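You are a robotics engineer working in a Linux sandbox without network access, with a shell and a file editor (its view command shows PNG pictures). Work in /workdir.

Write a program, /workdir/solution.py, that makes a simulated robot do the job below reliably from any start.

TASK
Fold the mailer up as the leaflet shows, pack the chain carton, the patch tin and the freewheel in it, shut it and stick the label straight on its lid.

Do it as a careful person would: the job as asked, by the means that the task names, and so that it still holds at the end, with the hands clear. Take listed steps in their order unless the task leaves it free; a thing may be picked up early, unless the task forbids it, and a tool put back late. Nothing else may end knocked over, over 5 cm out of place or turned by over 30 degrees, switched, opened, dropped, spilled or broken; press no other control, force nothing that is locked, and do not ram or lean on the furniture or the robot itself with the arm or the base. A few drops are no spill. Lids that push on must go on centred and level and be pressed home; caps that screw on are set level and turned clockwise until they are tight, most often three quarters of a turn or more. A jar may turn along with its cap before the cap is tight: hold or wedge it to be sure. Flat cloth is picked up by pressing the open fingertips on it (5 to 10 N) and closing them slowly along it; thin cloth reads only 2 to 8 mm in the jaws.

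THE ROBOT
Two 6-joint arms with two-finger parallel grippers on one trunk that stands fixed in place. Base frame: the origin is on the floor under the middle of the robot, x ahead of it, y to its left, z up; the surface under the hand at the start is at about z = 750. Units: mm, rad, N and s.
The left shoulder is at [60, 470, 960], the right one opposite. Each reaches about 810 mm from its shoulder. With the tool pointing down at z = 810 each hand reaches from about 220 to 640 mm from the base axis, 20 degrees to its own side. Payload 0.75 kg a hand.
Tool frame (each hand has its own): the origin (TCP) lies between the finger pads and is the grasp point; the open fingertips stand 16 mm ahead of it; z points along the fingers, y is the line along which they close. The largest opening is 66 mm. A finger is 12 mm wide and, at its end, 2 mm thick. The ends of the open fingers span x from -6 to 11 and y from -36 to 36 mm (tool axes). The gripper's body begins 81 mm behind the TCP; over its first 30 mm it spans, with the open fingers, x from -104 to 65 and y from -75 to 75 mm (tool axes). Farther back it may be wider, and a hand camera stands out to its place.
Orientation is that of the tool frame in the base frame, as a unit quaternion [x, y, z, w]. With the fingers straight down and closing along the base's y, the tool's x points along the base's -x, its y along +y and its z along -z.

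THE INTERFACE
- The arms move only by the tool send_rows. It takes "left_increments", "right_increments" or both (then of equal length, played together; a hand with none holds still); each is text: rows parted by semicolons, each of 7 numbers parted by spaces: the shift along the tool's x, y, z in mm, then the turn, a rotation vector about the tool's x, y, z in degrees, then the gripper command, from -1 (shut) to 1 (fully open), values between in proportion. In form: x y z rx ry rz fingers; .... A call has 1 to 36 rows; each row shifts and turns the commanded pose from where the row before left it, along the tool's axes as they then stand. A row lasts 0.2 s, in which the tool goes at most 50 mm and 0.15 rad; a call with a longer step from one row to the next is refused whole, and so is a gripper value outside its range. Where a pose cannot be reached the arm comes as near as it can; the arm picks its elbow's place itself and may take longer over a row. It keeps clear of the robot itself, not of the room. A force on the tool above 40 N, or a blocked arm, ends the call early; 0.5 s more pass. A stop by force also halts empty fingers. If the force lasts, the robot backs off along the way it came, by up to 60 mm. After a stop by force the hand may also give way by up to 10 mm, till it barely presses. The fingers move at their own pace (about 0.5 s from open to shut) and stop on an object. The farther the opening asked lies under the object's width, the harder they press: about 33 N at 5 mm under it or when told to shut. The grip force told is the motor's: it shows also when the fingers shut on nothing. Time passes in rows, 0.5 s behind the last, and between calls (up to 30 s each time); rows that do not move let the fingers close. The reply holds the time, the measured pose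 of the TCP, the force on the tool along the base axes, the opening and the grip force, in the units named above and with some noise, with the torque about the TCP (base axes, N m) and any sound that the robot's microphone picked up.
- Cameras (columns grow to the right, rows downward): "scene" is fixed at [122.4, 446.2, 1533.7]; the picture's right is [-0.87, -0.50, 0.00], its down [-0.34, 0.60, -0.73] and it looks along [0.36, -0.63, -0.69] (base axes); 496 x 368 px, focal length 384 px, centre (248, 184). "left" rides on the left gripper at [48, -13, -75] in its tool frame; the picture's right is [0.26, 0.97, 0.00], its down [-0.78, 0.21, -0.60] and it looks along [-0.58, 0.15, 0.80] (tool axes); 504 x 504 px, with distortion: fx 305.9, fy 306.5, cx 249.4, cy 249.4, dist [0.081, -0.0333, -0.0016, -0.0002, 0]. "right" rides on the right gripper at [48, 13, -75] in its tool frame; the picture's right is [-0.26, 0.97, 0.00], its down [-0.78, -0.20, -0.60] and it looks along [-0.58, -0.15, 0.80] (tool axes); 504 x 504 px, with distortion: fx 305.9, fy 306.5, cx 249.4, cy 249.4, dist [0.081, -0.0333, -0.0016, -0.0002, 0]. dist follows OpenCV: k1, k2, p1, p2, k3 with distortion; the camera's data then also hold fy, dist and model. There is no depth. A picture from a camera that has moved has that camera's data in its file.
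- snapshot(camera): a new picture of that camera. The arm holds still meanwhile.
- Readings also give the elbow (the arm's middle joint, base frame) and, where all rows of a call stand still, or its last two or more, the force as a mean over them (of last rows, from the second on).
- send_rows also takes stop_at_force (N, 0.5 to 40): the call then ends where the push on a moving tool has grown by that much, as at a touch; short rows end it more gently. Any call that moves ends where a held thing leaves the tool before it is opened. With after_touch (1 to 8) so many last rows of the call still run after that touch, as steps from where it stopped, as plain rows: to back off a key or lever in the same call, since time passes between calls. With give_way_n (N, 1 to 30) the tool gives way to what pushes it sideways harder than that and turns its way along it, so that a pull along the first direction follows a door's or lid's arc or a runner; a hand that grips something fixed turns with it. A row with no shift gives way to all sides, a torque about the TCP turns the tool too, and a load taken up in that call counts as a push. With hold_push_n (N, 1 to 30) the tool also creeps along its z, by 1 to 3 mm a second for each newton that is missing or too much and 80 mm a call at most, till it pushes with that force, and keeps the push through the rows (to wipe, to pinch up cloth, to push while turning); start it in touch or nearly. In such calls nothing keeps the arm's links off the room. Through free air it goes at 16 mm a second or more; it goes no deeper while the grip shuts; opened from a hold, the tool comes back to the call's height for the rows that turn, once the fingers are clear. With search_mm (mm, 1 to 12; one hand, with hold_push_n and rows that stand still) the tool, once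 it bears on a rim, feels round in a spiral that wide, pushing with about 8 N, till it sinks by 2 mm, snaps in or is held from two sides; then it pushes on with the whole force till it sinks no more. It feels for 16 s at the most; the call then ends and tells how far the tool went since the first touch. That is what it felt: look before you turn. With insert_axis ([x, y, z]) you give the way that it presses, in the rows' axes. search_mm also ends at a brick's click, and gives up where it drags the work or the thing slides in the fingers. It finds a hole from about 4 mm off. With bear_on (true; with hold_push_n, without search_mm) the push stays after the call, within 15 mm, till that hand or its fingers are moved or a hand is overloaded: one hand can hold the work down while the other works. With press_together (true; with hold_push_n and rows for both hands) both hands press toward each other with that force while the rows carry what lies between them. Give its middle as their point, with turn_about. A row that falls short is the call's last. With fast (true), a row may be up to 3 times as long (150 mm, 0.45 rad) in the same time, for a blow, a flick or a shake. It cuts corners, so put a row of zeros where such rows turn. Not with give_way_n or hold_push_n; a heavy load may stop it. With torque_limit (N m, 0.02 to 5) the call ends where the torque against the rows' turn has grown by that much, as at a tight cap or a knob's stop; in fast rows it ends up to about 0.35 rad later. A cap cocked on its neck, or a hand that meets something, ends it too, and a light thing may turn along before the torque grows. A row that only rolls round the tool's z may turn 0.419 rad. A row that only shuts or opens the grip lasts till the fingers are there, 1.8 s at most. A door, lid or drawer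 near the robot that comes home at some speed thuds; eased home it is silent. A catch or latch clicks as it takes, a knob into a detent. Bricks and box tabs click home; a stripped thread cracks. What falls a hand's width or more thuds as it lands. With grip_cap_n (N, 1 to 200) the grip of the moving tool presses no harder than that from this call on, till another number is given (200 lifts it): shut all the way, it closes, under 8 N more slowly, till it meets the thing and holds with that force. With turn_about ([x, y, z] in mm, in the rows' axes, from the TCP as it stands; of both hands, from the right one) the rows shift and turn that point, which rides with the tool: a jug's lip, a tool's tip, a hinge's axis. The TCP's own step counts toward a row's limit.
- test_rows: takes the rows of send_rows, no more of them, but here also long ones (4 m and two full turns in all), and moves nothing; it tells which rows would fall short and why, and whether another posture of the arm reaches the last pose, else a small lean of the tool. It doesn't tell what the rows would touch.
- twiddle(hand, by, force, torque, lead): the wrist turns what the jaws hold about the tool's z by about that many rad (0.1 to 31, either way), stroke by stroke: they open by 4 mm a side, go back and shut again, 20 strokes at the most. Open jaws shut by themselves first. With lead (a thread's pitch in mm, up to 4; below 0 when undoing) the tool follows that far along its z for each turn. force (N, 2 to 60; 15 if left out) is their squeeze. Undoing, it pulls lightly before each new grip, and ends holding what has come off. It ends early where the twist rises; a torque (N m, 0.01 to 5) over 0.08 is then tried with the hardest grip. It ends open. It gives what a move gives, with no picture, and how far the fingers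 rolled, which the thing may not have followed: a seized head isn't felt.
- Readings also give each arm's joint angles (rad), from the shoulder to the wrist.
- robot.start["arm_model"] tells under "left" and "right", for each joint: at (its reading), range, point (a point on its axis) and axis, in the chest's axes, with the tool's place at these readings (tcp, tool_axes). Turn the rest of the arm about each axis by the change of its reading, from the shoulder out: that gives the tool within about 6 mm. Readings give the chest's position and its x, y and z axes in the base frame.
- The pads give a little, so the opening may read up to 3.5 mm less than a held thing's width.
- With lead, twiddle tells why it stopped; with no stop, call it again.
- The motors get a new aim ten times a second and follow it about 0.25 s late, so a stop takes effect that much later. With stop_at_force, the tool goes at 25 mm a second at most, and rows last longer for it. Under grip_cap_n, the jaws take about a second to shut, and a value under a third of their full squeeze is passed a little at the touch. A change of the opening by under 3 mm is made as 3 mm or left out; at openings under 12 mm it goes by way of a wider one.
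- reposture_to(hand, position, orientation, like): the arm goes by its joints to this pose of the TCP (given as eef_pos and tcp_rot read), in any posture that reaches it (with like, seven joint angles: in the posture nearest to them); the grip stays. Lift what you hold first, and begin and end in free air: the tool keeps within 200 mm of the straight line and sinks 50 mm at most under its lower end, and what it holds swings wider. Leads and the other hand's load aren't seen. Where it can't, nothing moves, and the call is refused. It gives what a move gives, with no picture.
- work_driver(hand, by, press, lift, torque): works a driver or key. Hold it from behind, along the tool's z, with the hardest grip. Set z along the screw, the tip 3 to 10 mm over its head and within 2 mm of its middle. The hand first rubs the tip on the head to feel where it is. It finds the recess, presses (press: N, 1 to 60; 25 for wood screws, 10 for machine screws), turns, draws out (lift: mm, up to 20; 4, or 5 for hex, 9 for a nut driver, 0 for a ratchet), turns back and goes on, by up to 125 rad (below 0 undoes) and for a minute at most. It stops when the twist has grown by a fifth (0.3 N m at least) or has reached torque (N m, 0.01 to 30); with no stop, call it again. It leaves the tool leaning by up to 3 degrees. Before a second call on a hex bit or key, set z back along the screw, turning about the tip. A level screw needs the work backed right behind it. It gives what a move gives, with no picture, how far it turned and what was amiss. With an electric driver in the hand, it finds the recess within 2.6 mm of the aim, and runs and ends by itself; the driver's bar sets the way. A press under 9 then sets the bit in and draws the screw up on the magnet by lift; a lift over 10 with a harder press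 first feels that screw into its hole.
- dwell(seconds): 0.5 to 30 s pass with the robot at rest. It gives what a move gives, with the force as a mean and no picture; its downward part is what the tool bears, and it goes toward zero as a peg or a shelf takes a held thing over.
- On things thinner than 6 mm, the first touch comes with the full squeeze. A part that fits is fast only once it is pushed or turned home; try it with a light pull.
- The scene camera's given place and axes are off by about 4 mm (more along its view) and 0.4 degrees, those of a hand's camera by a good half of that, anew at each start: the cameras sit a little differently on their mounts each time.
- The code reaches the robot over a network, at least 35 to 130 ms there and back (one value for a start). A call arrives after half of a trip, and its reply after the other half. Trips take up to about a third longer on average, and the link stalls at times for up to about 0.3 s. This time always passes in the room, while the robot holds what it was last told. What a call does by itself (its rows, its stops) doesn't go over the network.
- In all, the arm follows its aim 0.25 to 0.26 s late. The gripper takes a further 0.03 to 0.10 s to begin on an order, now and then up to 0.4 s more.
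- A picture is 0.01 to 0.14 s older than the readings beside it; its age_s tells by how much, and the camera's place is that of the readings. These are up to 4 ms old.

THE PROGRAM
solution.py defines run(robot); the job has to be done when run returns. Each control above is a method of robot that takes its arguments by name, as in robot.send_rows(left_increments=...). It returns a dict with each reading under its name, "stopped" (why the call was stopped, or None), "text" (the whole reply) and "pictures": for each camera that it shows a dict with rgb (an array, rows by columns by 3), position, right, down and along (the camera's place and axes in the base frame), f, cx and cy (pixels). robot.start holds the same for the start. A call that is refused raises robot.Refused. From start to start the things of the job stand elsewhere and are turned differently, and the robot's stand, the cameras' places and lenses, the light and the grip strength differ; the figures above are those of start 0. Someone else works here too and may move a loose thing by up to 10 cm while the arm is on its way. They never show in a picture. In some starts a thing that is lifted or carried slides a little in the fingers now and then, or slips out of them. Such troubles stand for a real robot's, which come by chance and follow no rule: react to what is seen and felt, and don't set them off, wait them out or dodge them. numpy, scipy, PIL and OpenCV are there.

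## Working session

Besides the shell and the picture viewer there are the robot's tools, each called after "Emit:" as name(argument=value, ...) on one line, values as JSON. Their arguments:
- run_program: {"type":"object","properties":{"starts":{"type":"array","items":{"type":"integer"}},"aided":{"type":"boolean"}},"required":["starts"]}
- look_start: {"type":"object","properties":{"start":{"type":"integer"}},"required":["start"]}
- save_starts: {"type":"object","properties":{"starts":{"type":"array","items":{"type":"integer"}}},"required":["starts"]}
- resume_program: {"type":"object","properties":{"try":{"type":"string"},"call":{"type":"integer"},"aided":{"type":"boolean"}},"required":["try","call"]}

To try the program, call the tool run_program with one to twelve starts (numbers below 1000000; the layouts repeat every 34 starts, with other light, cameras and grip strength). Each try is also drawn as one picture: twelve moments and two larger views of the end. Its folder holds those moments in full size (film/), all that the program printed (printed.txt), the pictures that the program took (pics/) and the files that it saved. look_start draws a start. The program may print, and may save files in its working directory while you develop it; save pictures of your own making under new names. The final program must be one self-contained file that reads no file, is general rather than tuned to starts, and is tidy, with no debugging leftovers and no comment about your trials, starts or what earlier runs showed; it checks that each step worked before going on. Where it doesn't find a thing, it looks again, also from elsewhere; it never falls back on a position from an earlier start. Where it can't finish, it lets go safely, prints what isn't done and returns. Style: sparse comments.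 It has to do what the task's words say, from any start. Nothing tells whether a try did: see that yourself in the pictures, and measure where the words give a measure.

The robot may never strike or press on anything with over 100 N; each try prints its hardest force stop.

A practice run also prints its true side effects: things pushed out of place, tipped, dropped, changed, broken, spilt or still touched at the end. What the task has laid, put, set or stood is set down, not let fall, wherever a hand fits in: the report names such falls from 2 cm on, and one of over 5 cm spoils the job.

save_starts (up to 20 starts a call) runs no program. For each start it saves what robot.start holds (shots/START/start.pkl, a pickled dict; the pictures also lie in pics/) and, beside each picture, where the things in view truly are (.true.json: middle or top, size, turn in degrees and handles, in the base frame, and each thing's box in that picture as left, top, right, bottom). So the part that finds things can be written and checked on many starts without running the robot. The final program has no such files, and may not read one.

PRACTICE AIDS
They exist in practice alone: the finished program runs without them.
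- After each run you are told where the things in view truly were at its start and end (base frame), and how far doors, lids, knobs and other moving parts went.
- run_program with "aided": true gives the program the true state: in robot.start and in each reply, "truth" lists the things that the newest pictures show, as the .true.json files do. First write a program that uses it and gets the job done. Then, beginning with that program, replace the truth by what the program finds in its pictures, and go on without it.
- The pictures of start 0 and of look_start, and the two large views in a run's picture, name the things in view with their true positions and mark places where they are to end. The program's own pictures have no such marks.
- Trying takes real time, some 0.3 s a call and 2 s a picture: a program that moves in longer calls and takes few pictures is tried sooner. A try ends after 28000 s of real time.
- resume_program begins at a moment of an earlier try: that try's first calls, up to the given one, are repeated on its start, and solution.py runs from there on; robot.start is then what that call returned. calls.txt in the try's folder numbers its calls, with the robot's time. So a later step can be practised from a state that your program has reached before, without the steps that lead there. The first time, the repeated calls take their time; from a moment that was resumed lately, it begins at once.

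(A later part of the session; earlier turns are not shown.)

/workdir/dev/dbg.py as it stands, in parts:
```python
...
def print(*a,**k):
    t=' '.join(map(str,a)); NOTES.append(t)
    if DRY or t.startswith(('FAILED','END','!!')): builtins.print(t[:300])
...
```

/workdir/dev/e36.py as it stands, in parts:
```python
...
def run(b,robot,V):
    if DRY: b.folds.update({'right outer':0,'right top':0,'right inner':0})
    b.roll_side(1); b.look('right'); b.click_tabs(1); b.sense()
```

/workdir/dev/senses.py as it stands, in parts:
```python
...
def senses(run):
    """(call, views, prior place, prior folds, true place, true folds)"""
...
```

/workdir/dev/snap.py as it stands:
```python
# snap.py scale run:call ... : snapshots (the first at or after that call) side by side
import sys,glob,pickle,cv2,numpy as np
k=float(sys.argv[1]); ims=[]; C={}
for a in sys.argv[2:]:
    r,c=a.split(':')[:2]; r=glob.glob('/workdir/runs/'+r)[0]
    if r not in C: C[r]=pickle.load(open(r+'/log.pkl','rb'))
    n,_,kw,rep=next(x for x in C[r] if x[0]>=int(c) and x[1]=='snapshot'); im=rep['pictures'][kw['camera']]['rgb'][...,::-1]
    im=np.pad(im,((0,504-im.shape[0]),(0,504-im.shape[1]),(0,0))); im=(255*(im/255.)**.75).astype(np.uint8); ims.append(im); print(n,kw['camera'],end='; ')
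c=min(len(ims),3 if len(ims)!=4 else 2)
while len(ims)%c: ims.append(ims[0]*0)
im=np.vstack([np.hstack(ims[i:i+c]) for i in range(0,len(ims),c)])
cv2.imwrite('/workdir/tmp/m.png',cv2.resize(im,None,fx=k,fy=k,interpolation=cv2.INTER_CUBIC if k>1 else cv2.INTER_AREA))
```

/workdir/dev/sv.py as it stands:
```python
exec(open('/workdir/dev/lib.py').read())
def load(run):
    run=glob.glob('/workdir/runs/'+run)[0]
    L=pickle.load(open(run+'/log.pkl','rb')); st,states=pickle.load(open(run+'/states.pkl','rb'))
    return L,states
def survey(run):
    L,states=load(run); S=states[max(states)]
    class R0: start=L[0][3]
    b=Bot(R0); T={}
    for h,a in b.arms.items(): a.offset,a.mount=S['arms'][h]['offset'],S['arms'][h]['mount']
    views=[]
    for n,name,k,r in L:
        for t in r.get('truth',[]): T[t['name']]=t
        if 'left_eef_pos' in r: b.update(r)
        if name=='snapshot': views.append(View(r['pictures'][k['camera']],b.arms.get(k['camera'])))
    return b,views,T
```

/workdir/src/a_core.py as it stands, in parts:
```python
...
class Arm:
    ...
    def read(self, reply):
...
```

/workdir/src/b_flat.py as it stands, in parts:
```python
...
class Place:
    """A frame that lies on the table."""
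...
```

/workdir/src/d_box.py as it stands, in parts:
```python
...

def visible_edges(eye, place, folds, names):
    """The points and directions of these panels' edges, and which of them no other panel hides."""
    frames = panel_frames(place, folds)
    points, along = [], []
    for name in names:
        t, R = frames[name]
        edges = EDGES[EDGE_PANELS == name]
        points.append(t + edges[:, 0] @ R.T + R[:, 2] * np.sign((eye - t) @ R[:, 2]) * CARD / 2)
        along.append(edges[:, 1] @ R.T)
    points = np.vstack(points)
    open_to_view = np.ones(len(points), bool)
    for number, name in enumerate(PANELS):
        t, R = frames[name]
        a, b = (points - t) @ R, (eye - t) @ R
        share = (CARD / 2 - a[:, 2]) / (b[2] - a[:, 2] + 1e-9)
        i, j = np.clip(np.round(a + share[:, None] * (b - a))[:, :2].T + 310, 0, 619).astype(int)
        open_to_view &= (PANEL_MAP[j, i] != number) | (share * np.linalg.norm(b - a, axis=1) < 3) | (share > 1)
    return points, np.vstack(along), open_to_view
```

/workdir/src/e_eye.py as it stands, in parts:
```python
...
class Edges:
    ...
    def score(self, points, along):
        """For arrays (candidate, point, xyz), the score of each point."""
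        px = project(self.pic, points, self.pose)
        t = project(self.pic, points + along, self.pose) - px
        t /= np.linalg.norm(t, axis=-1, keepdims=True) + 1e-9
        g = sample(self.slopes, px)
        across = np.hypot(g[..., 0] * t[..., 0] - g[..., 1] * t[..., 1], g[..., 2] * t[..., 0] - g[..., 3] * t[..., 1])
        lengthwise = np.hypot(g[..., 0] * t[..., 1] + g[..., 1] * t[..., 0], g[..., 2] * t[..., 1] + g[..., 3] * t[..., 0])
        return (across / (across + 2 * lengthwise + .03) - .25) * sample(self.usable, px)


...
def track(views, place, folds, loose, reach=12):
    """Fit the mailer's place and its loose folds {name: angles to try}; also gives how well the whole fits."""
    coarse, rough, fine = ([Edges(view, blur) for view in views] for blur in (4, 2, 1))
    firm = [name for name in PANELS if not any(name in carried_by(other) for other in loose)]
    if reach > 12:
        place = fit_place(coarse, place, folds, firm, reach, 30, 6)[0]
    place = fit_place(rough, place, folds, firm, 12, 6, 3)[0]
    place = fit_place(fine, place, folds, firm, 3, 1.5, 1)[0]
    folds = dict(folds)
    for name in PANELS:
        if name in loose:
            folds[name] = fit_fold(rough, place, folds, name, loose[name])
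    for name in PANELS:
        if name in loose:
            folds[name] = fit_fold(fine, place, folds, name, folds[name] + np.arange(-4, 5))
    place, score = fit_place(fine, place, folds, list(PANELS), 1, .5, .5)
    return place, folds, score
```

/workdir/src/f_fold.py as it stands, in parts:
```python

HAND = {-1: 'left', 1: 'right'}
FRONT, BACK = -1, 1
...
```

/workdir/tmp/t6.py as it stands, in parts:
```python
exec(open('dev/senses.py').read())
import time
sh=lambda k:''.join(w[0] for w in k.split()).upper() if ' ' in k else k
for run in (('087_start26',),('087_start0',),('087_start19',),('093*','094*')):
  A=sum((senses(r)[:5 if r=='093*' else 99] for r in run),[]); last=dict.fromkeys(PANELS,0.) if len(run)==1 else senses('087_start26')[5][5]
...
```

```bash
cd /workdir; cat > tmp/t7.py <<'E'
exec(open('dev/senses.py').read())
D=[]
for run in (('087_start26',),('087_start0',),('087_start19',),('093*','094*'),('090*',),('089*',),('092*',)):
  D+=sum((senses(r)[:5 if r=='093*' else 99] for r in run),[])
def ev(tag):
    E=[];F=[];S=[]
    for n,views,p0,f0,p1,f1,_ in D:
        loose={k:f0[k]+np.arange(-12,13,2) for k in ('back','lid','flap') if abs(f0[k])>5}
        if 40<f0['right outer']<60: loose['right outer']=np.arange(0,70,3)
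        p,f,sc=track(views,p0,f0,loose); E.append((p.xyt-p1.xyt)*[1,1,57.3]); F+=[(n,k,f[k]-f1[k]) for k in loose]; S.append(sc)
    E=np.array(E); m=np.median(E,0); print(tag,'median',m,'rms',np.sqrt(((E-m)**2).mean(0)),'worst',[(D[i][0],*np.round(E[i]-m,1).tolist()) for i in np.argsort(-np.linalg.norm((E-m)*[1,1,1.5],axis=1))[:4]],'folds',[(n,k,int(d)) for n,k,d in F if abs(d)>5],'score %.2f %.2f'%(min(S),np.median(S)))
ev('base')
S0=src
for tag,a,b in (('hid1.9','axis=1) < 3) |','axis=1) < 1.9) |'),('off.15','.03) - .25)','.03) - .15)'),('off.35','.03) - .25)','.03) - .35)'),('eps.015','lengthwise + .03)','lengthwise + .015)'),('eps.06','lengthwise + .03)','lengthwise + .06)'),('blur.7','in (4, 2, 1))','in (4, 2, .6))')):
    assert a in S0
    i=S0.index('def visible_edges'); j=S0.index("HAND = {-1")
    exec(S0[i:j].replace(a,b)); ev(tag)
E
python tmp/t7.py
```

```text
base median [ 0.   -2.   -0.25] rms [0.87 1.24 0.39] worst [(291, 0.0, 4.0, -0.5), (262, -1.5, 3.0, -1.0), (267, -1.0, 3.0, -0.0), (215, 1.0, 2.5, -0.3)] folds [(248, 'right outer', 37), (227, 'right outer', 13), (246, 'right outer', 13), (196, 'right outer', 33), (421, 'flap', -16), (248, 'right outer', 38)] score 0.14 0.19
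hid1.9 median [ 0.   -2.   -0.25] rms [0.84 1.19 0.39] worst [(262, -1.5, 3.0, -1.0), (291, 0.0, 3.5, -0.5), (267, -1.0, 3.0, -0.0), (215, 1.0, 2.5, -0.3)] folds [(248, 'right outer', 37), (227, 'right outer', 13), (246, 'right outer', 13), (196, 'right outer', 33), (421, 'flap', -16), (248, 'right outer', 38)] score 0.14 0.19
off.15 median [ 0.   -2.   -0.25] rms [0.88 1.24 0.4 ] worst [(291, 0.0, 4.0, -0.5), (262, -1.5, 3.0, -1.0), (267, -1.0, 3.0, -0.0), (215, 1.0, 2.5, -0.3)] folds [(248, 'right outer', 37), (227, 'right outer', 13), (246, 'right outer', 13), (421, 'flap', -16), (248, 'right outer', 38)] score 0.24 0.29
off.35 median [ 0.   -2.   -0.25] rms [0.86 1.25 0.38] worst [(291, 0.0, 4.0, -0.5), (262, -1.5, 3.0, -0.8), (267, -1.0, 3.0, -0.0), (215, 1.0, 2.5, -0.3)] folds [(248, 'right outer', 35), (227, 'right outer', 14), (196, 'right outer', 33), (421, 'flap', -13), (248, 'right outer', 38)] score 0.04 0.09
eps.015 median [ 0.   -2.   -0.38] rms [1.1 1.2 0.4] worst [(291, 0.0, 3.5, -0.4), (267, -1.0, 3.0, -0.1), (181, 2.5, 0.0, 1.1), (267, -2.0, 2.0, 0.4)] folds [(227, 'right outer', 14), (246, 'right outer', 9), (421, 'flap', -15), (248, 'right outer', 6)] score 0.21 0.26
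eps.06 median [ 0.   -2.   -0.38] rms [0.72 1.29 0.36] worst [(291, 0.0, 4.0, -0.4), (262, -2.0, 2.5, -0.6), (267, -1.0, 3.0, 0.1), (105, -0.5, 3.0, 0.1)] folds [(248, 'right outer', 37), (227, 'right outer', 13), (196, 'right outer', 33), (421, 'flap', -16), (248, 'right outer', 38)] score 0.05 0.11
blur.7 median [ 0.  -1.5 -0.5] rms [0.69 1.3  0.39] worst [(291, 0.5, 3.5, -0.3), (267, -1.0, 3.0, 0.3), (269, 0.5, 3.0, 0.5), (262, -1.5, 2.0, -0.8)] folds [(227, 'right outer', 13), (196, 'right outer', 37), (421, 'flap', -14), (248, 'right outer', 38)] score 0.12 0.17
```

```bash
cd /workdir; cat dev/e44.py dev/e45.py; cat > tmp/t8.py <<'E'
exec(open('dev/senses.py').read())
import time
D=[x for r in ('087_start26','087_start19','089*','092*','087_start0','090*','093*') for x in senses(r) if 40<x[3]['right outer']<60 and x[3]['back']<5]
for n,views,p0,f0,p1,f1,_ in D:
    f0=dict(f0,**{'right top':3,'right inner':5})
    print(n,round(f1['right outer']),[int(track(v,p0,f0,{'right outer':np.arange(-6,70,3)})[1]['right outer']) for v in (views,views[:1])],end='; ')
print()
D=senses('087_start26')[:6]+senses('093*')[:5]+senses('094*'); rng=np.random.default_rng(0)
for n,views,p0,f0,p1,f1,_ in D:
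    a=rng.uniform(0,6.3); q=Place(*(p1.xyt+[90*np.cos(a),90*np.sin(a),rng.uniform(-.3,.3)])); t=time.time()
    loose={k:f0[k]+np.arange(-12,13,2) for k in ('back','lid') if abs(f0[k])>5}
    s0=track(views,q,f0,loose)[2]; p,f,s1=track(views,q,f0,loose,114)
    print(n,'%.2f %.2f'%(s0,s1),np.round((p.xyt-p1.xyt)*[1,1,57.3]),'%.0fs'%(time.time()-t),end='; ')
E
python tmp/t8.py
```

```text
def lab(b,tag):
    t=b.robot.T['label']; print(tag,t['centre'],t['yaw'],t['tilt'],t['foot_top_z'],'label' in b.robot.fresh,b.robot.T['label feeder']['centre'])
@guarded
def run(b,robot,V):
    t=robot.T['label']; pl=Place(*t['centre'][:2],np.radians(t['yaw']+90))
    b.hop(150,left=(*b.aim_camera('left',b.at(1,0,-20,90),vec(0,-1,-.35),210,vec(1,0,0)),66))
    p,R=b.label_grip(pl,35,0,0,76)
    b.reach(1,(p-40*R[:,2],R,30),150); b.do(1,[(p,)],8,rest=1); b.look('right')
    b.do(1,[(None,None,0)],rest=4); b.note('pinch'); b.look('right'); lab(b,'pinched')
    for x,z in ((4,96),(18,120),(30,160)):
        b.do(1,[b.label_grip(pl,40,0,x,z)],5,rest=1); b.note('peel'); b.look('right'); lab(b,'peel')
    goal=Place(*b.at(1,12,0,0)[:2],b.box.xyt[2]+np.pi/2)
    b.reach(1,(*b.label_grip(goal,35,0,0,150),0),160); b.look('left'); b.look('right'); lab(b,'over'); b.note('over')
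def lab(b,tag):
    t=b.robot.T['label']; print(tag,b.box.local(vec(*t['centre'])),t['yaw'],t['tilt'],t['foot_top_z'],'label' in b.robot.fresh,{k:v for k,v in t.items() if k not in ('name','centre','yaw','tilt','foot_top_z','size','box')})
@guarded
def run(b,robot,V):
    goal=Place(*b.at(1,12,2,0)[:2],b.box.xyt[2]+np.pi/2); L=75
    def pose(a,r): return b.label_grip(goal,35,0,31+42.5-r*cosd(a),63.5+r*sind(a))
    p,R=pose(40,L)
    b.go(15,right=[(p+10*EZ,R)])
    for a,r in ((40,L),(30,L-1),(18,L-2),(4,L-1)):
        b.do(1,[pose(a,r)],3,rest=1); b.note('lay'); b.look('left'); lab(b,'lay')
    RL=b.tool(-1,40,12,94)
    b.reach(-1,(b.at(1,12,22,80),RL,0),120)
    b.do(-1,[(b.at(1,12,22,64),),(None,None,None,-6*EZ)],5,rest=1); b.note('press'); b.look('right'); lab(b,'press')
    b.do(1,[(None,None,12)],rest=2); b.look('right')
    p,R=b.arms['right'].aim
    b.do(1,[(p+b.towards(1,0,-16,1),),(p+b.towards(1,0,-26,14),)],4); b.look('right'); b.note('out'); lab(b,'out')
    b.stand_by(1)
    b.do(-1,[(b.at(1,12,-36,64),)],6); b.note('wiped')
    b.do(-1,[(None,None,None,0*EZ),(b.at(1,12,-36,90),)],10); b.look('left'); lab(b,'done')
248 0 [4, 0]; 196 0 [-2, -3]; 248 0 [1, 0]; 243 0 [0, -2]; 227 48 [49, 47]; 249 48 [47, 47]; 243 49 [51, 50]; 
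157 -0.00 0.18 [ 1. -2.  0.] 7s; 178 -0.05 0.19 [ 0. -3. -0.] 7s; 202 -0.03 0.18 [ 1. -2.  0.] 3s; 209 -0.04 0.17 [-0. -2. -0.] 3s; 220 -0.01 0.19 [ 0. -3. -0.] 6s; 230 -0.00 0.18 [ 1. -3. -1.] 3s; 243 -0.04 0.19 [-0. -1. -1.] 6s; 262 0.02 0.20 [-1.  4. -1.] 2s; 285 0.03 0.21 [ 1. -1.  0.] 2s; 310 0.04 0.18 [-0. -1. -1.] 2s; 323 -0.01 0.22 [ 1. -2. -0.] 3s; 344 -0.03 0.24 [ 1. -2. -0.] 3s; 358 -0.04 0.23 [ 1. -2. -0.] 3s; 372 -0.01 0.23 [-0. -2. -0.] 3s; 379 0.06 0.22 [ 0. -1. -0.] 1s; 389 0.03 0.25 [ 0. -3. -0.] 1s; 397 0.01 0.24 [ 2. -3.  0.] 2s; 421 0.04 0.24 [-0. -3. -0.] 2s; 
```

```bash
cd /workdir; grep -l "def lab(b" runs/*/solution.py; for r in $(grep -l "def lab(b" runs/*/solution.py | tail -3); do d=$(dirname $r); echo $d; grep -v "^END" $d/printed.txt | cut -c1-150 | head -16; python - <<E
import pickle
print([(n,k['camera']) for n,name,k,r in pickle.load(open('$d/log.pkl','rb')) if name=='snapshot'])
E
done
```

```text
runs/084_start19/solution.py
runs/085_start19/solution.py
runs/084_start19
640 pinch r [471.1  92.1  80. ] e[-1.7  5.3  4. ] F[ -3 -13  12] w4 [372 -11 751 y-91 t0] FW89 LIW85 LLW97 LOW90 LWT94 L91 
pinched [487.0, -494.0, 829.0] -112.0 0 [825.0, 833.0] True [522.0, -508.0, 787.0]
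643 peel r [473.2  92.7  95.9] e[-0.9  2.1 -0.1] F[-1  0 -7] w0 [372 -11 751 y-91 t0] FW89 LIW85 LLW97 LOW90 LWT94 L91 
peel [486.0, -495.0, 839.0] -112.0 13 [825.0, 852.0] True [522.0, -508.0, 787.0]
646 peel r [478.1 106.6 118.6] e[-0.9  2.9 -1.4] F[-1  0 -6] w0 [372 -11 751 y-91 t0] FW89 LIW85 LLW97 LOW90 LWT94 L91 
peel [497.0, -500.0, 850.0] -112.0 34 [825.0, 875.0] True [522.0, -508.0, 787.0]
649 peel r [481.9 117.6 159.8] e[-1.2  2.6 -0.2] F[-2  2 -5] w0 [372 -11 751 y-91 t0] FW89 LIW85 LLW97 LOW90 LWT94 L91 
peel [503.0, -502.0, 885.0] -112.0 46 [854.0, 915.0] True [522.0, -508.0, 787.0]
over [368.0, -25.0, 873.0] -92.0 40 [845.0, 902.0] True [522.0, -508.0, 787.0]
654 over r [ 15.4 -30.8 143.2] e[ 3.4  0.2 -6.8] F[7 0 2] w0 [372 -11 751 y-91 t0] BW91 FW89 LLW97 LOW90 LWT94 L91 RIW93 ROW90 RWT87 TF88 
[(638, 'right'), (641, 'right'), (644, 'right'), (647, 'right'), (650, 'right'), (653, 'left'), (654, 'right')]
runs/085_start19
658 lay r [ 12.7 -11.4 111.2] e[ 0.7  1.6 -0.5] F[ 0 -2  2] w0 [372 -11 751 y-91 t0] BW91 FW89 LIW85 LLW97 LOW90 LWT94 L91 TF88 
lay [14.2 11.3 92. ] -92.0 38 [816.0, 869.0] True {}
661 lay r [ 12.7 -18.5 100.7] e[0.7 1.1 0.2] F[-1  1  2] w0 [372 -11 751 y-91 t0] BW91 FW89 LIW85 LLW97 LOW90 LWT94 L91 RIW93 ROW90 RWT87 TF88 
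lay [14.3  7.3 87. ] -93.0 28 [816.0, 858.0] True {}
664 lay r [ 13.8 -22.9  86.9] e[1.8 2.  0.8] F[-1  1  2] w0 [372 -11 751 y-91 t0] BW91 FW89 LIW85 LLW97 LOW90 LWT94 L91 RIW93 ROW90 RWT87 TF88 
lay [15.3  5.3 80. ] -93.0 17 [816.0, 844.0] True {}
667 lay r [ 14.8 -25.1  73.2] e[2.7 4.2 4.5] F[0 0 7] w0 [372 -11 751 y-91 t0] BW91 FW89 LLW97 LOW90 LWT94 L91 RIW93 RWT87 TF88 
lay [15.4  3.3 72. ] -93.0 3 [813.0, 830.0] True {}
672 press l [11.9 20.1 68.2] e[-0.1 -1.9  4.2] F[-4 -3 13] w0 [372 -11 751 y-91 t0] BW91 FW89 LIW85 LLW97 LOW90 LWT94 L91 RIW93 RWT87 TF88 
press [15.3  4.3 72. ] -93.0 3 [813.0, 831.0] True {}
679 out r [ 14.2 -53.9  81.3] e[ 2.2  1.5 -1.4] F[-10   2  -6] w12 [372 -11 751 y-91 t0] BW91 FW89 LIW85 LLW97 LOW90 LWT94 L92 RIW93 ROW90 RWT87 TF88 
out [15.4  1.3 65. ] -93.0 2 [813.0, 817.0] True {}
685 wiped l [  9.8 -28.3  66.6] e[-2.2  7.7  2.6] F[6 9 2] w0 [365 -11 751 y-91 t0] BW91 FW89 LIW86 LLW97 LOW90 LWT94 L91 RIW93 ROW90 RWT87 TF88 
done [16.6 -6.7 64. ] -94.0 2 [812.0, 816.0] True {}
[(659, 'left'), (662, 'left'), (665, 'left'), (668, 'left'), (673, 'right'), (676, 'right'), (679, 'right'), (688, 'left')]
```

```bash
cd /workdir; python dev/snap.py .8 084*:638 084*:641 084*:650 084*:653 084*:654 085*:668 085*:676 085*:679 085*:688
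```

```text
638 right; 641 right; 650 right; 653 left; 654 right; 668 left; 676 right; 679 right; 688 left; 
```

View /workdir/tmp/m.png

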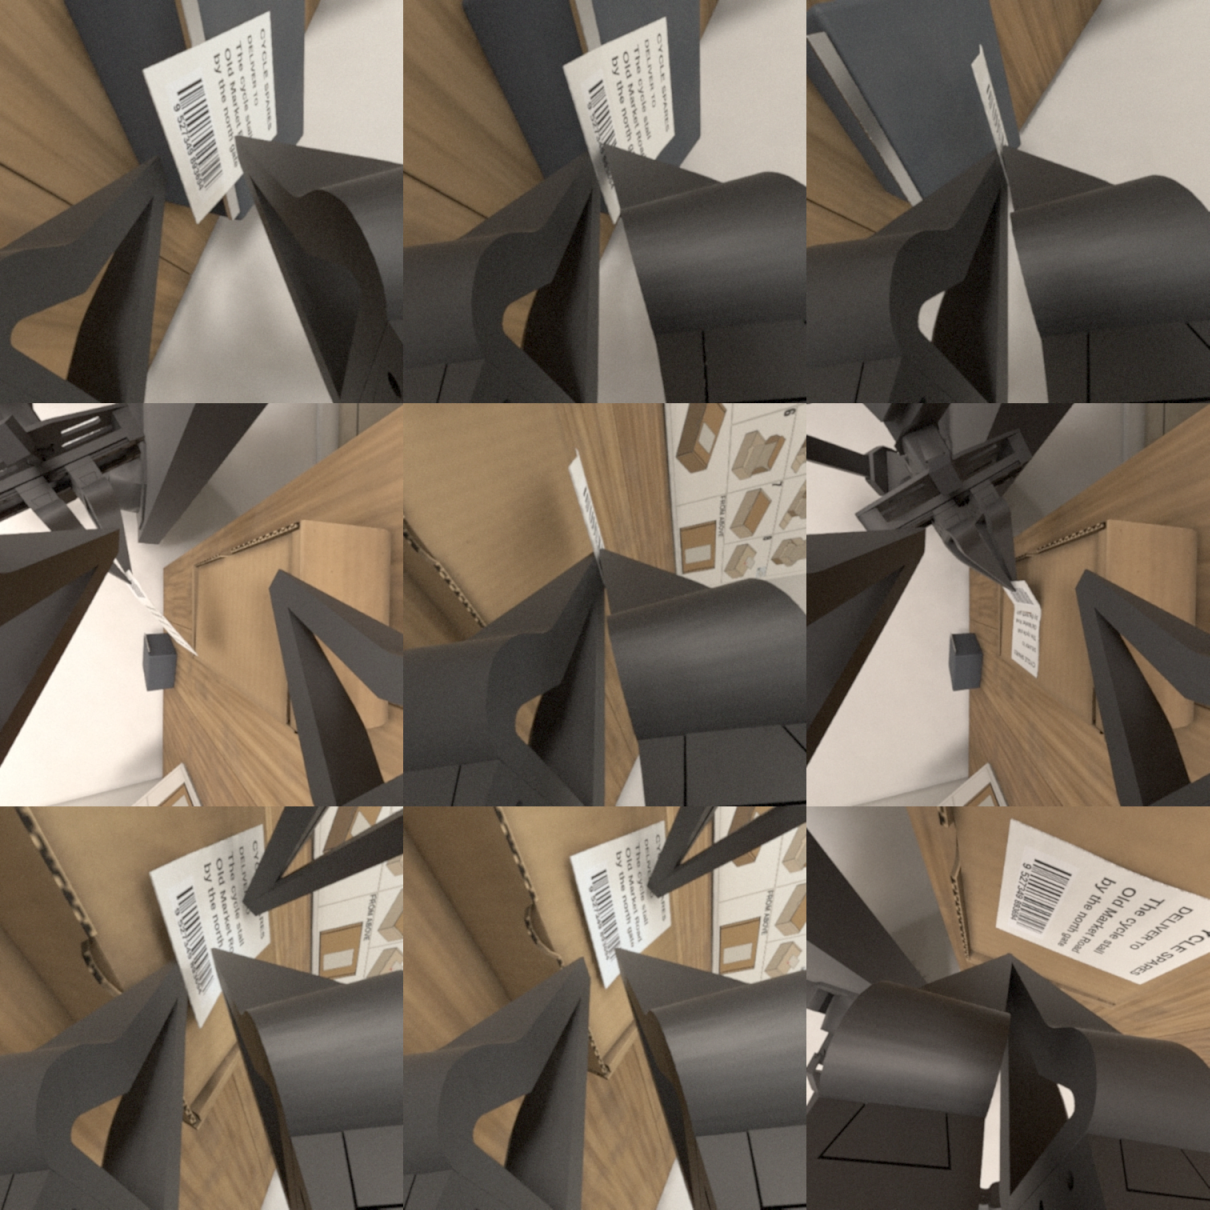

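```bash
cd /workdir && wc -l src/*.py dev/*.py && cat src/a_core.py src/b_flat.py
```

```text
   214 src/a_core.py
   118 src/b_flat.py
   210 src/c_bot.py
    88 src/d_box.py
   153 src/e_eye.py
   264 src/f_fold.py
   110 src/g_lid.py
   191 src/h_pack.py
    10 src/i_label.py
   139 src/j_job.py
    13 dev/calls.py
   101 dev/dbg.py
    39 dev/dry.py
    15 dev/e1.py
    14 dev/e10.py
    30 dev/e11.py
    31 dev/e12.py
    38 dev/e13.py
    35 dev/e14.py
    36 dev/e15.py
    38 dev/e16.py
    33 dev/e17.py
    23 dev/e18.py
    23 dev/e19.py
    26 dev/e2.py
    25 dev/e20.py
    16 dev/e21.py
    23 dev/e22.py
    11 dev/e23.py
    14 dev/e24.py
    26 dev/e25.py
    15 dev/e26.py
    14 dev/e27.py
    11 dev/e28.py
    12 dev/e29.py
    33 dev/e3.py
     3 dev/e30.py
    17 dev/e31.py
     3 dev/e32.py
    11 dev/e33.py
     8 dev/e34.py
     5 dev/e35.py
     5 dev/e36.py
    11 dev/e37.py
    10 dev/e38.py
    10 dev/e39.py
    12 dev/e4.py
    16 dev/e40.py
    10 dev/e41.py
     4 dev/e42.py
     9 dev/e43.py
    13 dev/e44.py
    19 dev/e45.py
    20 dev/e46.py
     6 dev/e47.py
     8 dev/e48.py
     6 dev/e49.py
    23 dev/e5.py
     5 dev/e50.py
    21 dev/e6.py
    23 dev/e7.py
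    16 dev/e8.py
    11 dev/e9.py
   112 dev/geo.py
    12 dev/hist.py
    33 dev/kin0.py
     5 dev/lib.py
    55 dev/lib0.py
     8 dev/logc.py
    11 dev/mk.py
    16 dev/mont.py
    24 dev/replay.py
    25 dev/senses.py
     8 dev/show.py
    12 dev/snap.py
    16 dev/sv.py
     6 dev/txt.py
    42 dev/views.py
    47 dev/views1.py
    24 dev/views2.py
    32 dev/views3.py
    27 dev/vis0.py
    99 dev/vis1.py
  3111 total
import re
from collections import namedtuple
from functools import cached_property

import cv2
import numpy as np
from scipy.ndimage import gaussian_filter1d
from scipy.optimize import least_squares
from scipy.spatial.transform import Rotation as Rot

TABLE = 750.0
HANDS = ('left', 'right')
SIDE = {'left': -1, 'right': 1}
JOINTS = [0, 1, 3, 4, 5, 6]
EX, EY, EZ = np.eye(3)


class Failed(Exception):
    pass


def vec(*v):
    return np.array(v, float)


def unit(v):
    v = np.asarray(v, float)
    return v / np.linalg.norm(v)


def sind(deg):
    return np.sin(np.radians(deg))


def cosd(deg):
    return np.cos(np.radians(deg))


def expm(w):
    a = np.sqrt(w @ w)
    if a < 1e-12:
        return np.eye(3)
    x, y, z = w / a
    K = np.array([[0, -z, y], [z, 0, -x], [-y, x, 0]])
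    return np.eye(3) + np.sin(a) * K + (1 - np.cos(a)) * K @ K


def logm(R):
    return Rot.from_matrix(R).as_rotvec()


def rot(axis, deg):
    return expm(unit(axis) * np.radians(deg))


def frame(z, y):
    z = unit(z)
    y = unit(np.asarray(y, float) - z * np.dot(y, z))
    return np.column_stack([np.cross(y, z), y, z])


def cross(a, b):
    return a[..., [1, 2, 0]] * b[..., [2, 0, 1]] - a[..., [2, 0, 1]] * b[..., [1, 2, 0]]


DOWN = frame(-EZ, EY)
TIP = vec(4.7, 0, 16)
# The gripper's bulk behind its fingertips, as boxes in the tool's axes
BULK = np.array([((-25, -76, -117), (21, 76, -90)), ((-120, -23, -157), (-70, 23, -110)),
                 ((-80, -38, -215), (30, 38, -117)), ((20, -28, -112), (64, 28, -88))], float)
TRUNK_EDGE = np.array([(x, y, z) for x, z in ((178, 838), (178, 808), (148, 838)) for y in range(-600, 600, 12)], float)


def gap(p, R, points):
    """The least distance of points from the bulk of a hand at a pose."""
    local = ((points - p) @ R)[:, None]
    return np.linalg.norm(local - np.clip(local, BULK[:, 0], BULK[:, 1]), axis=2).min()


class Arm:
    """Kinematics of one arm. Poses are those of the point between the fingertips."""
    STIFFNESS = vec(150, 320, 330, 50, 115, 30) * 1000

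    def __init__(self, name, start):
        self.name = name
        m = start['arm_model'][name]
        self.at = np.array(m['at'])[JOINTS]
        self.limits = np.array(m['range'])[JOINTS]
        self.axes = np.array([unit(m['axis'][j]) for j in JOINTS])
        self.points = np.array(m['point'])[JOINTS] + vec(0, 0, round(start['chest position'][2]))
        self.tcp = np.array(m['tcp']) + vec(0, 0, round(start['chest position'][2]))
        self.tool = Rot.from_matrix(np.array(m['tool_axes']).T).as_matrix()
        self.offset = np.zeros(6)
        self.mount = np.zeros(6)
        self.read(start)
        self.opening = 66.0
        self.settle()

    def settle(self):
        """Take the measured pose as the commanded one."""
        self.cmd, self.push = self.raw, np.zeros(3)
        self.goal = self.q.copy()
        self.lag = np.zeros(6)

    def fk(self, q):
        R, t = np.eye(3), np.zeros(3)
        axes, points = np.empty((6, 3)), np.empty((6, 3))
        for j in range(6):
            axes[j], points[j] = R @ self.axes[j], R @ self.points[j] + t
            Q = expm(axes[j] * (q[j] - self.at[j]))
            R, t = Q @ R, Q @ (t - points[j]) + points[j]
        p = R @ self.tcp + t
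        return p, R @ self.tool, cross(axes, p - points).T, axes.T

    def true(self, q):
        p, R, Jp, Jr = self.fk(q + self.offset)
        return p + R @ TIP, R, Jp + cross(Jr.T, R @ TIP).T, Jr

    def ik(self, p, R, q):
        q = q.copy()
        for _ in range(40):
            p0, R0, Jp, Jr = self.true(q)
            e = np.r_[p - p0, 200 * logm(R @ R0.T)]
            if np.abs(e).max() < .02:
                break
            J = np.vstack([Jp, 200 * Jr])
            d = np.linalg.solve(J.T @ J + np.eye(6), J.T @ e)
            q += d * min(1, .3 / np.abs(d).max())
        return q, np.abs(e).max()

    def posture(self, p, R):
        """Joint angles for a pose, with the elbow up and the wrist unflipped; None if out of reach."""
        for roll in (0, 2, -2):
            q, miss = self.ik(p, R, vec(np.arctan2(*(p - self.points[0])[1::-1]), .4, 1.3, 0, 1.2, roll))
            if q[4] < 0:
                q[3:] = q[3] + np.pi, -q[4], q[5] + np.pi
            q[3:] = (q[3:] + np.pi) % (2 * np.pi) - np.pi
            if miss < 1 and self.within(q):
                return q
        return None

    def within(self, q):
        return (q > self.limits[:, 0] + .03).all() and (q < self.limits[:, 1] - .03).all()

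    def read(self, reply):
        n = self.name
        self.raw = np.array(reply[n + '_eef_pos']), Rot.from_quat(reply[n + '_tcp_rot']).as_matrix()
        q = np.array(reply[n + '_joint angles'])[JOINTS]
        p, _, Jp, _ = self.fk(q)
        self.q = q + Jp.T @ np.linalg.solve(Jp @ Jp.T + 3e3 * np.eye(3), self.raw[0] - p)
        self.width = reply[n + '_gripper_width']
        self.force = np.array(reply[n + '_force'])

    @property
    def pose(self):
        return self.true(self.q)[:2]

    @property
    def aim(self):
        return self.true(self.goal)[:2]

    def friction(self, q):
        """How far the joints rest off their command after turning up and after turning down."""
        p, R = self.fk(q)[:2]
        reach = np.linalg.norm((p - 200 * R[:, 2] - self.points[1])[:2]) - 450
        return vec(-2.5, -11 + .028 * reach, -8, -2, 0, -3) / 1000, vec(2.5, 27 + .075 * reach, 7.5, 2, 7, 3) / 1000

    def trim(self, gain):
        """Put a miss in free air down to the command, so that the next row makes up for it."""
        p0, R0 = self.fk(self.goal)[:2]
        p1, R1 = self.fk(self.goal + gain * (self.q - self.goal))[:2]
        self.cmd = self.cmd[0] + p1 - p0, R1 @ R0.T @ self.cmd[1]

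    def row(self, q, opening, push):
        """One row towards joint angles q, leading each joint by its friction and by what it takes to push."""
        lo, hi = self.friction(q)
        self.lag = np.clip(self.lag - (q - self.goal) * (hi - lo) / .004, lo, hi)
        self.goal, self.opening, self.push = q, opening, push
        p1, R1 = self.fk(q - self.lag + push @ self.true(q)[2] / self.STIFFNESS)[:2]
        p0, R0 = self.cmd
        shift, turn = R0.T @ (p1 - p0), logm(R0.T @ R1)
        shift *= min(1, 49.5 / max(np.linalg.norm(shift), 1e-9))
        turn *= min(1, .148 / max(np.linalg.norm(turn), 1e-9))
        row = np.round(np.r_[shift, np.degrees(turn), opening / 33 - 1], 3)
        self.cmd = p0 + R0 @ row[:3], R0 @ expm(np.radians(row[3:6]))
        return ' '.join('%.3f' % x for x in row)


def camera_pose(pic):
    R = np.column_stack([pic['right'], pic['down'], pic['along']])
    return np.array(pic['position'], float), Rot.from_matrix(R).as_matrix()


def project(pic, X, pose):
    c = (np.asarray(X, float) - pose[0]) @ pose[1]
    z = np.maximum(c[..., 2], 1e-3)
    x, y = c[..., 0] / z, c[..., 1] / z
    if 'dist' in pic:
        k1, k2, p1, p2, k3 = pic['dist']
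        r2 = np.minimum(x * x + y * y, 2.0)
        k = 1 + k1 * r2 + k2 * r2 ** 2 + k3 * r2 ** 3
        x, y = x * k + 2 * p1 * x * y + p2 * (r2 + 2 * x * x), y * k + p1 * (r2 + 2 * y * y) + 2 * p2 * x * y
    return np.clip(np.stack([pic['f'] * x + pic['cx'], pic.get('fy', pic['f']) * y + pic['cy']], -1), -9999, 9999)


def sample(img, px):
    px = px.astype(np.float32)
    shape = px.shape[:-1]
    px = px.reshape(shape[0], -1, 2)
    return cv2.remap(img, px[..., 0], px[..., 1], cv2.INTER_LINEAR).reshape(shape + img.shape[2:])


def nudge(pose, x):
    return pose[0] + x[:3], expm(x[3:6]) @ pose[1]


# The flat blank in its own frame: x to the right, y towards the lid, in mm.
CARD = 2.6
HALF_OUTLINE = [
    (0, 287.3), (58, 287.3), (63, 286), (70.5, 281.5), (76.5, 273), (77.5, 255), (77.5, 230.5), (82.5, 230), (82.5, 223),
    (136.3, 204.3), (136.3, 169.5), (126, 154), (115, 139), (104, 129), (93, 123.5), (82.5, 121.5), (82.5, 120),
    (90.3, 120), (90.3, 118), (118.5, 116), (142.5, 102), (142.5, 63), (139.5, 60), (139.5, 58), (156.3, 58), (156.3, 54),
    (163, 53.5), (224.3, 50.5), (224.3, -50.5), (163, -53.5), (156.3, -54), (156.3, -58), (139.5, -58), (139.5, -60),
    (142.5, -63), (142.5, -102), (118.5, -116), (90.3, -118), (90.3, -119.3), (10.5, -119.3), (7.4, -111.9), (0, -108.8)]
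OUTLINE = np.array(HALF_OUTLINE + [(-u, v) for u, v in HALF_OUTLINE[-2:0:-1]], float)
RIM, CUT, CREASE = 0, 1, 2


def flat_marks():
    lines = [(a, b, RIM) for a, b in zip(OUTLINE, np.roll(OUTLINE, -1, 0))]
    for s in (-1, 1):
        for t in (-1, 1):
            lines += [((87 * s, 19 * t), (87 * s, 40.5 * t), CUT), ((95 * s, 59 * t), (137 * s, 59 * t), CUT),
                      ((90 * s, 64 * t), (90 * s, 114 * t), CREASE)]
        lines.append(((81.8 * s, 128), (81.8 * s, 220), CREASE))
    lines += [((-75, v), (75, v), CREASE) for v in (-56.5, 56.5, 119.4, 229.1)]
    marks = []
    for a, b, kind in lines:
        a, d = np.array(a, float), np.subtract(b, a)
        length = np.linalg.norm(d)
        n, d = int(length / 7), d / length
        marks += [(*(a + d * (2 + (i + .5) / n * (length - 4))), -d[1], d[0], kind) for i in range(n)]
    marks = np.array(marks)
    return marks[:, :2], marks[:, 2:4], marks[:, 4].astype(int)


MARKS, MARK_NORMALS, MARK_KINDS = flat_marks()


class Place:
    """A frame that lies on the table."""

    def __init__(self, x, y, yaw):
        self.xyt = vec(x, y, yaw)
        self.origin, self.R = vec(x, y, TABLE), expm(EZ * yaw)

    def __call__(self, p):
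        return self.origin + np.asarray(p, float) @ self.R.T

    def flat(self, uv, z=CARD):
        return self.origin + uv @ self.R[:, :2].T + EZ * z

    def local(self, p):
        return (p - self.origin) @ self.R


def card_contrast(pic):
    """Log brightness in which card stands out from wood, and where either is in view."""
    rgb = pic['rgb'].astype(np.float32) + 8
    soft = cv2.GaussianBlur(rgb, (0, 0), 1.5)
    brown = ((np.log(soft[..., 0] / soft[..., 2]) > .24) & (soft[..., 0] > 60)).astype(np.uint8)
    brown = cv2.morphologyEx(brown, cv2.MORPH_CLOSE, np.ones((9, 9), np.uint8))
    brown = cv2.erode(brown, np.ones((5, 5), np.uint8), borderValue=0)
    return np.log(rgb[..., 2] * .7 + rgb[..., 1] * .3), brown.astype(np.float32)


def search_blank(pic, pose, guess, reach, turn, count=1):
    """The likeliest places of the flat blank round a guess, by its outline."""
    grey, usable = card_contrast(pic)
    res, k = 3.0, int(reach / 3)
    axis = np.arange(-110 - k, 111 + k) * res
    px = project(pic, guess.flat(np.stack(np.meshgrid(axis, axis), -1)), pose)
    seen = cv2.erode((sample(usable, px) > .99).astype(np.uint8), np.ones((3, 3), np.uint8))
    gy, gx = np.gradient(sample(cv2.GaussianBlur(grey, (0, 0), 1.0), px))
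    weight = seen / (np.hypot(gx, gy) + .05)
    gx, gy = (cv2.GaussianBlur(g * weight, (0, 0), 1.5) for g in (gx, gy))
    found = []
    for a in np.radians(np.arange(-turn, turn + .1, 2)):
        R = expm(EZ * a)[:2, :2]
        cells = np.round(MARKS[MARK_KINDS == RIM] @ R.T / res).astype(int) + 110
        score = np.zeros((2 * k + 1, 2 * k + 1), np.float32)
        for (i, j), n in zip(cells, MARK_NORMALS[MARK_KINDS == RIM] @ R.T):
            score -= gx[j:j + 2 * k + 1, i:i + 2 * k + 1] * n[0] + gy[j:j + 2 * k + 1, i:i + 2 * k + 1] * n[1]
        j, i = np.unravel_index(score.argmax(), score.shape)
        found.append((score[j, i], Place(*guess.flat(vec(i - k, j - k) * res)[:2], guess.xyt[2] + a)))
    return [place for _, place in sorted(found, key=lambda f: -f[0])[:count]]


def fit_camera(pic, pose, place, radii=(14, 10, 6, 4, 3, 2.5)):
    """The camera pose that puts the blank's lines on those in the picture, its weight, and the share that fits."""
    grey, usable = card_contrast(pic)
    grey = cv2.GaussianBlur(grey, (0, 0), .7)
    along = MARK_NORMALS[:, ::-1] * [1, -1]
    origin, rows = pose[0], np.arange(len(MARKS))
    for radius in radii:
        s = np.linspace(-1, 1, 41) * (radius + 3)
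        ds = s[1] - s[0]
        uv = (MARKS[:, None, None] + s[:, None, None] * MARK_NORMALS[:, None, None]
              + np.linspace(-2.5, 2.5, 5)[:, None] * along[:, None, None])
        px = project(pic, place.flat(uv), pose)
        profile, seen = sample(grey, px).mean(2), sample(usable, px).min(2) > .9
        step = -gaussian_filter1d(profile, .8 / ds, order=1, mode='nearest') / ds
        line = gaussian_filter1d(profile, 1.5 / ds, order=2, mode='nearest', truncate=6) / ds ** 2 * 2
        r = np.where((MARK_KINDS == RIM)[:, None], step, line) * (np.abs(s) <= radius) * seen
        k = np.clip(r.argmax(1), 1, len(s) - 2)
        a, b, c = r[rows, k - 1], r[rows, k], r[rows, k + 1]
        seen = seen[:, 14:27].all(1)
        good = (a > 0) & (c > 0) & (b > np.where(MARK_KINDS == CREASE, .008, .025)) & seen
        good &= (MARK_KINDS != CREASE) | (radius < 7)
        if good.sum() < 20:
            return pose, np.zeros((6, 6)), 0, 0.0
        offset = s[k] + ds * .5 * (a - c) / np.minimum(a - 2 * b + c, -1e-9)
        X = place.flat(MARKS[good])
        hit = project(pic, place.flat((MARKS + offset[:, None] * MARK_NORMALS)[good]), pose)
        t = project(pic, place.flat((MARKS + along)[good]), pose) - project(pic, X, pose)
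        normal = t[:, ::-1] * [1, -1] / np.maximum(np.linalg.norm(t, axis=1), 1e-9)[:, None]
        fit = least_squares(
            lambda x: np.r_[((project(pic, X, nudge(pose, x)) - hit) * normal).sum(1), (pose[0] + x[:3] - origin) / 60],
            np.zeros(6), x_scale=[1, 1, 1, .003, .003, .003], loss='cauchy', f_scale=radius / 5, max_nfev=15)
        pose = nudge(pose, fit.x)
    fitting = int((np.abs(fit.fun[:-3]) < .8).sum())
    return pose, fit.jac.T @ fit.jac, fitting, fitting / seen.sum()
```

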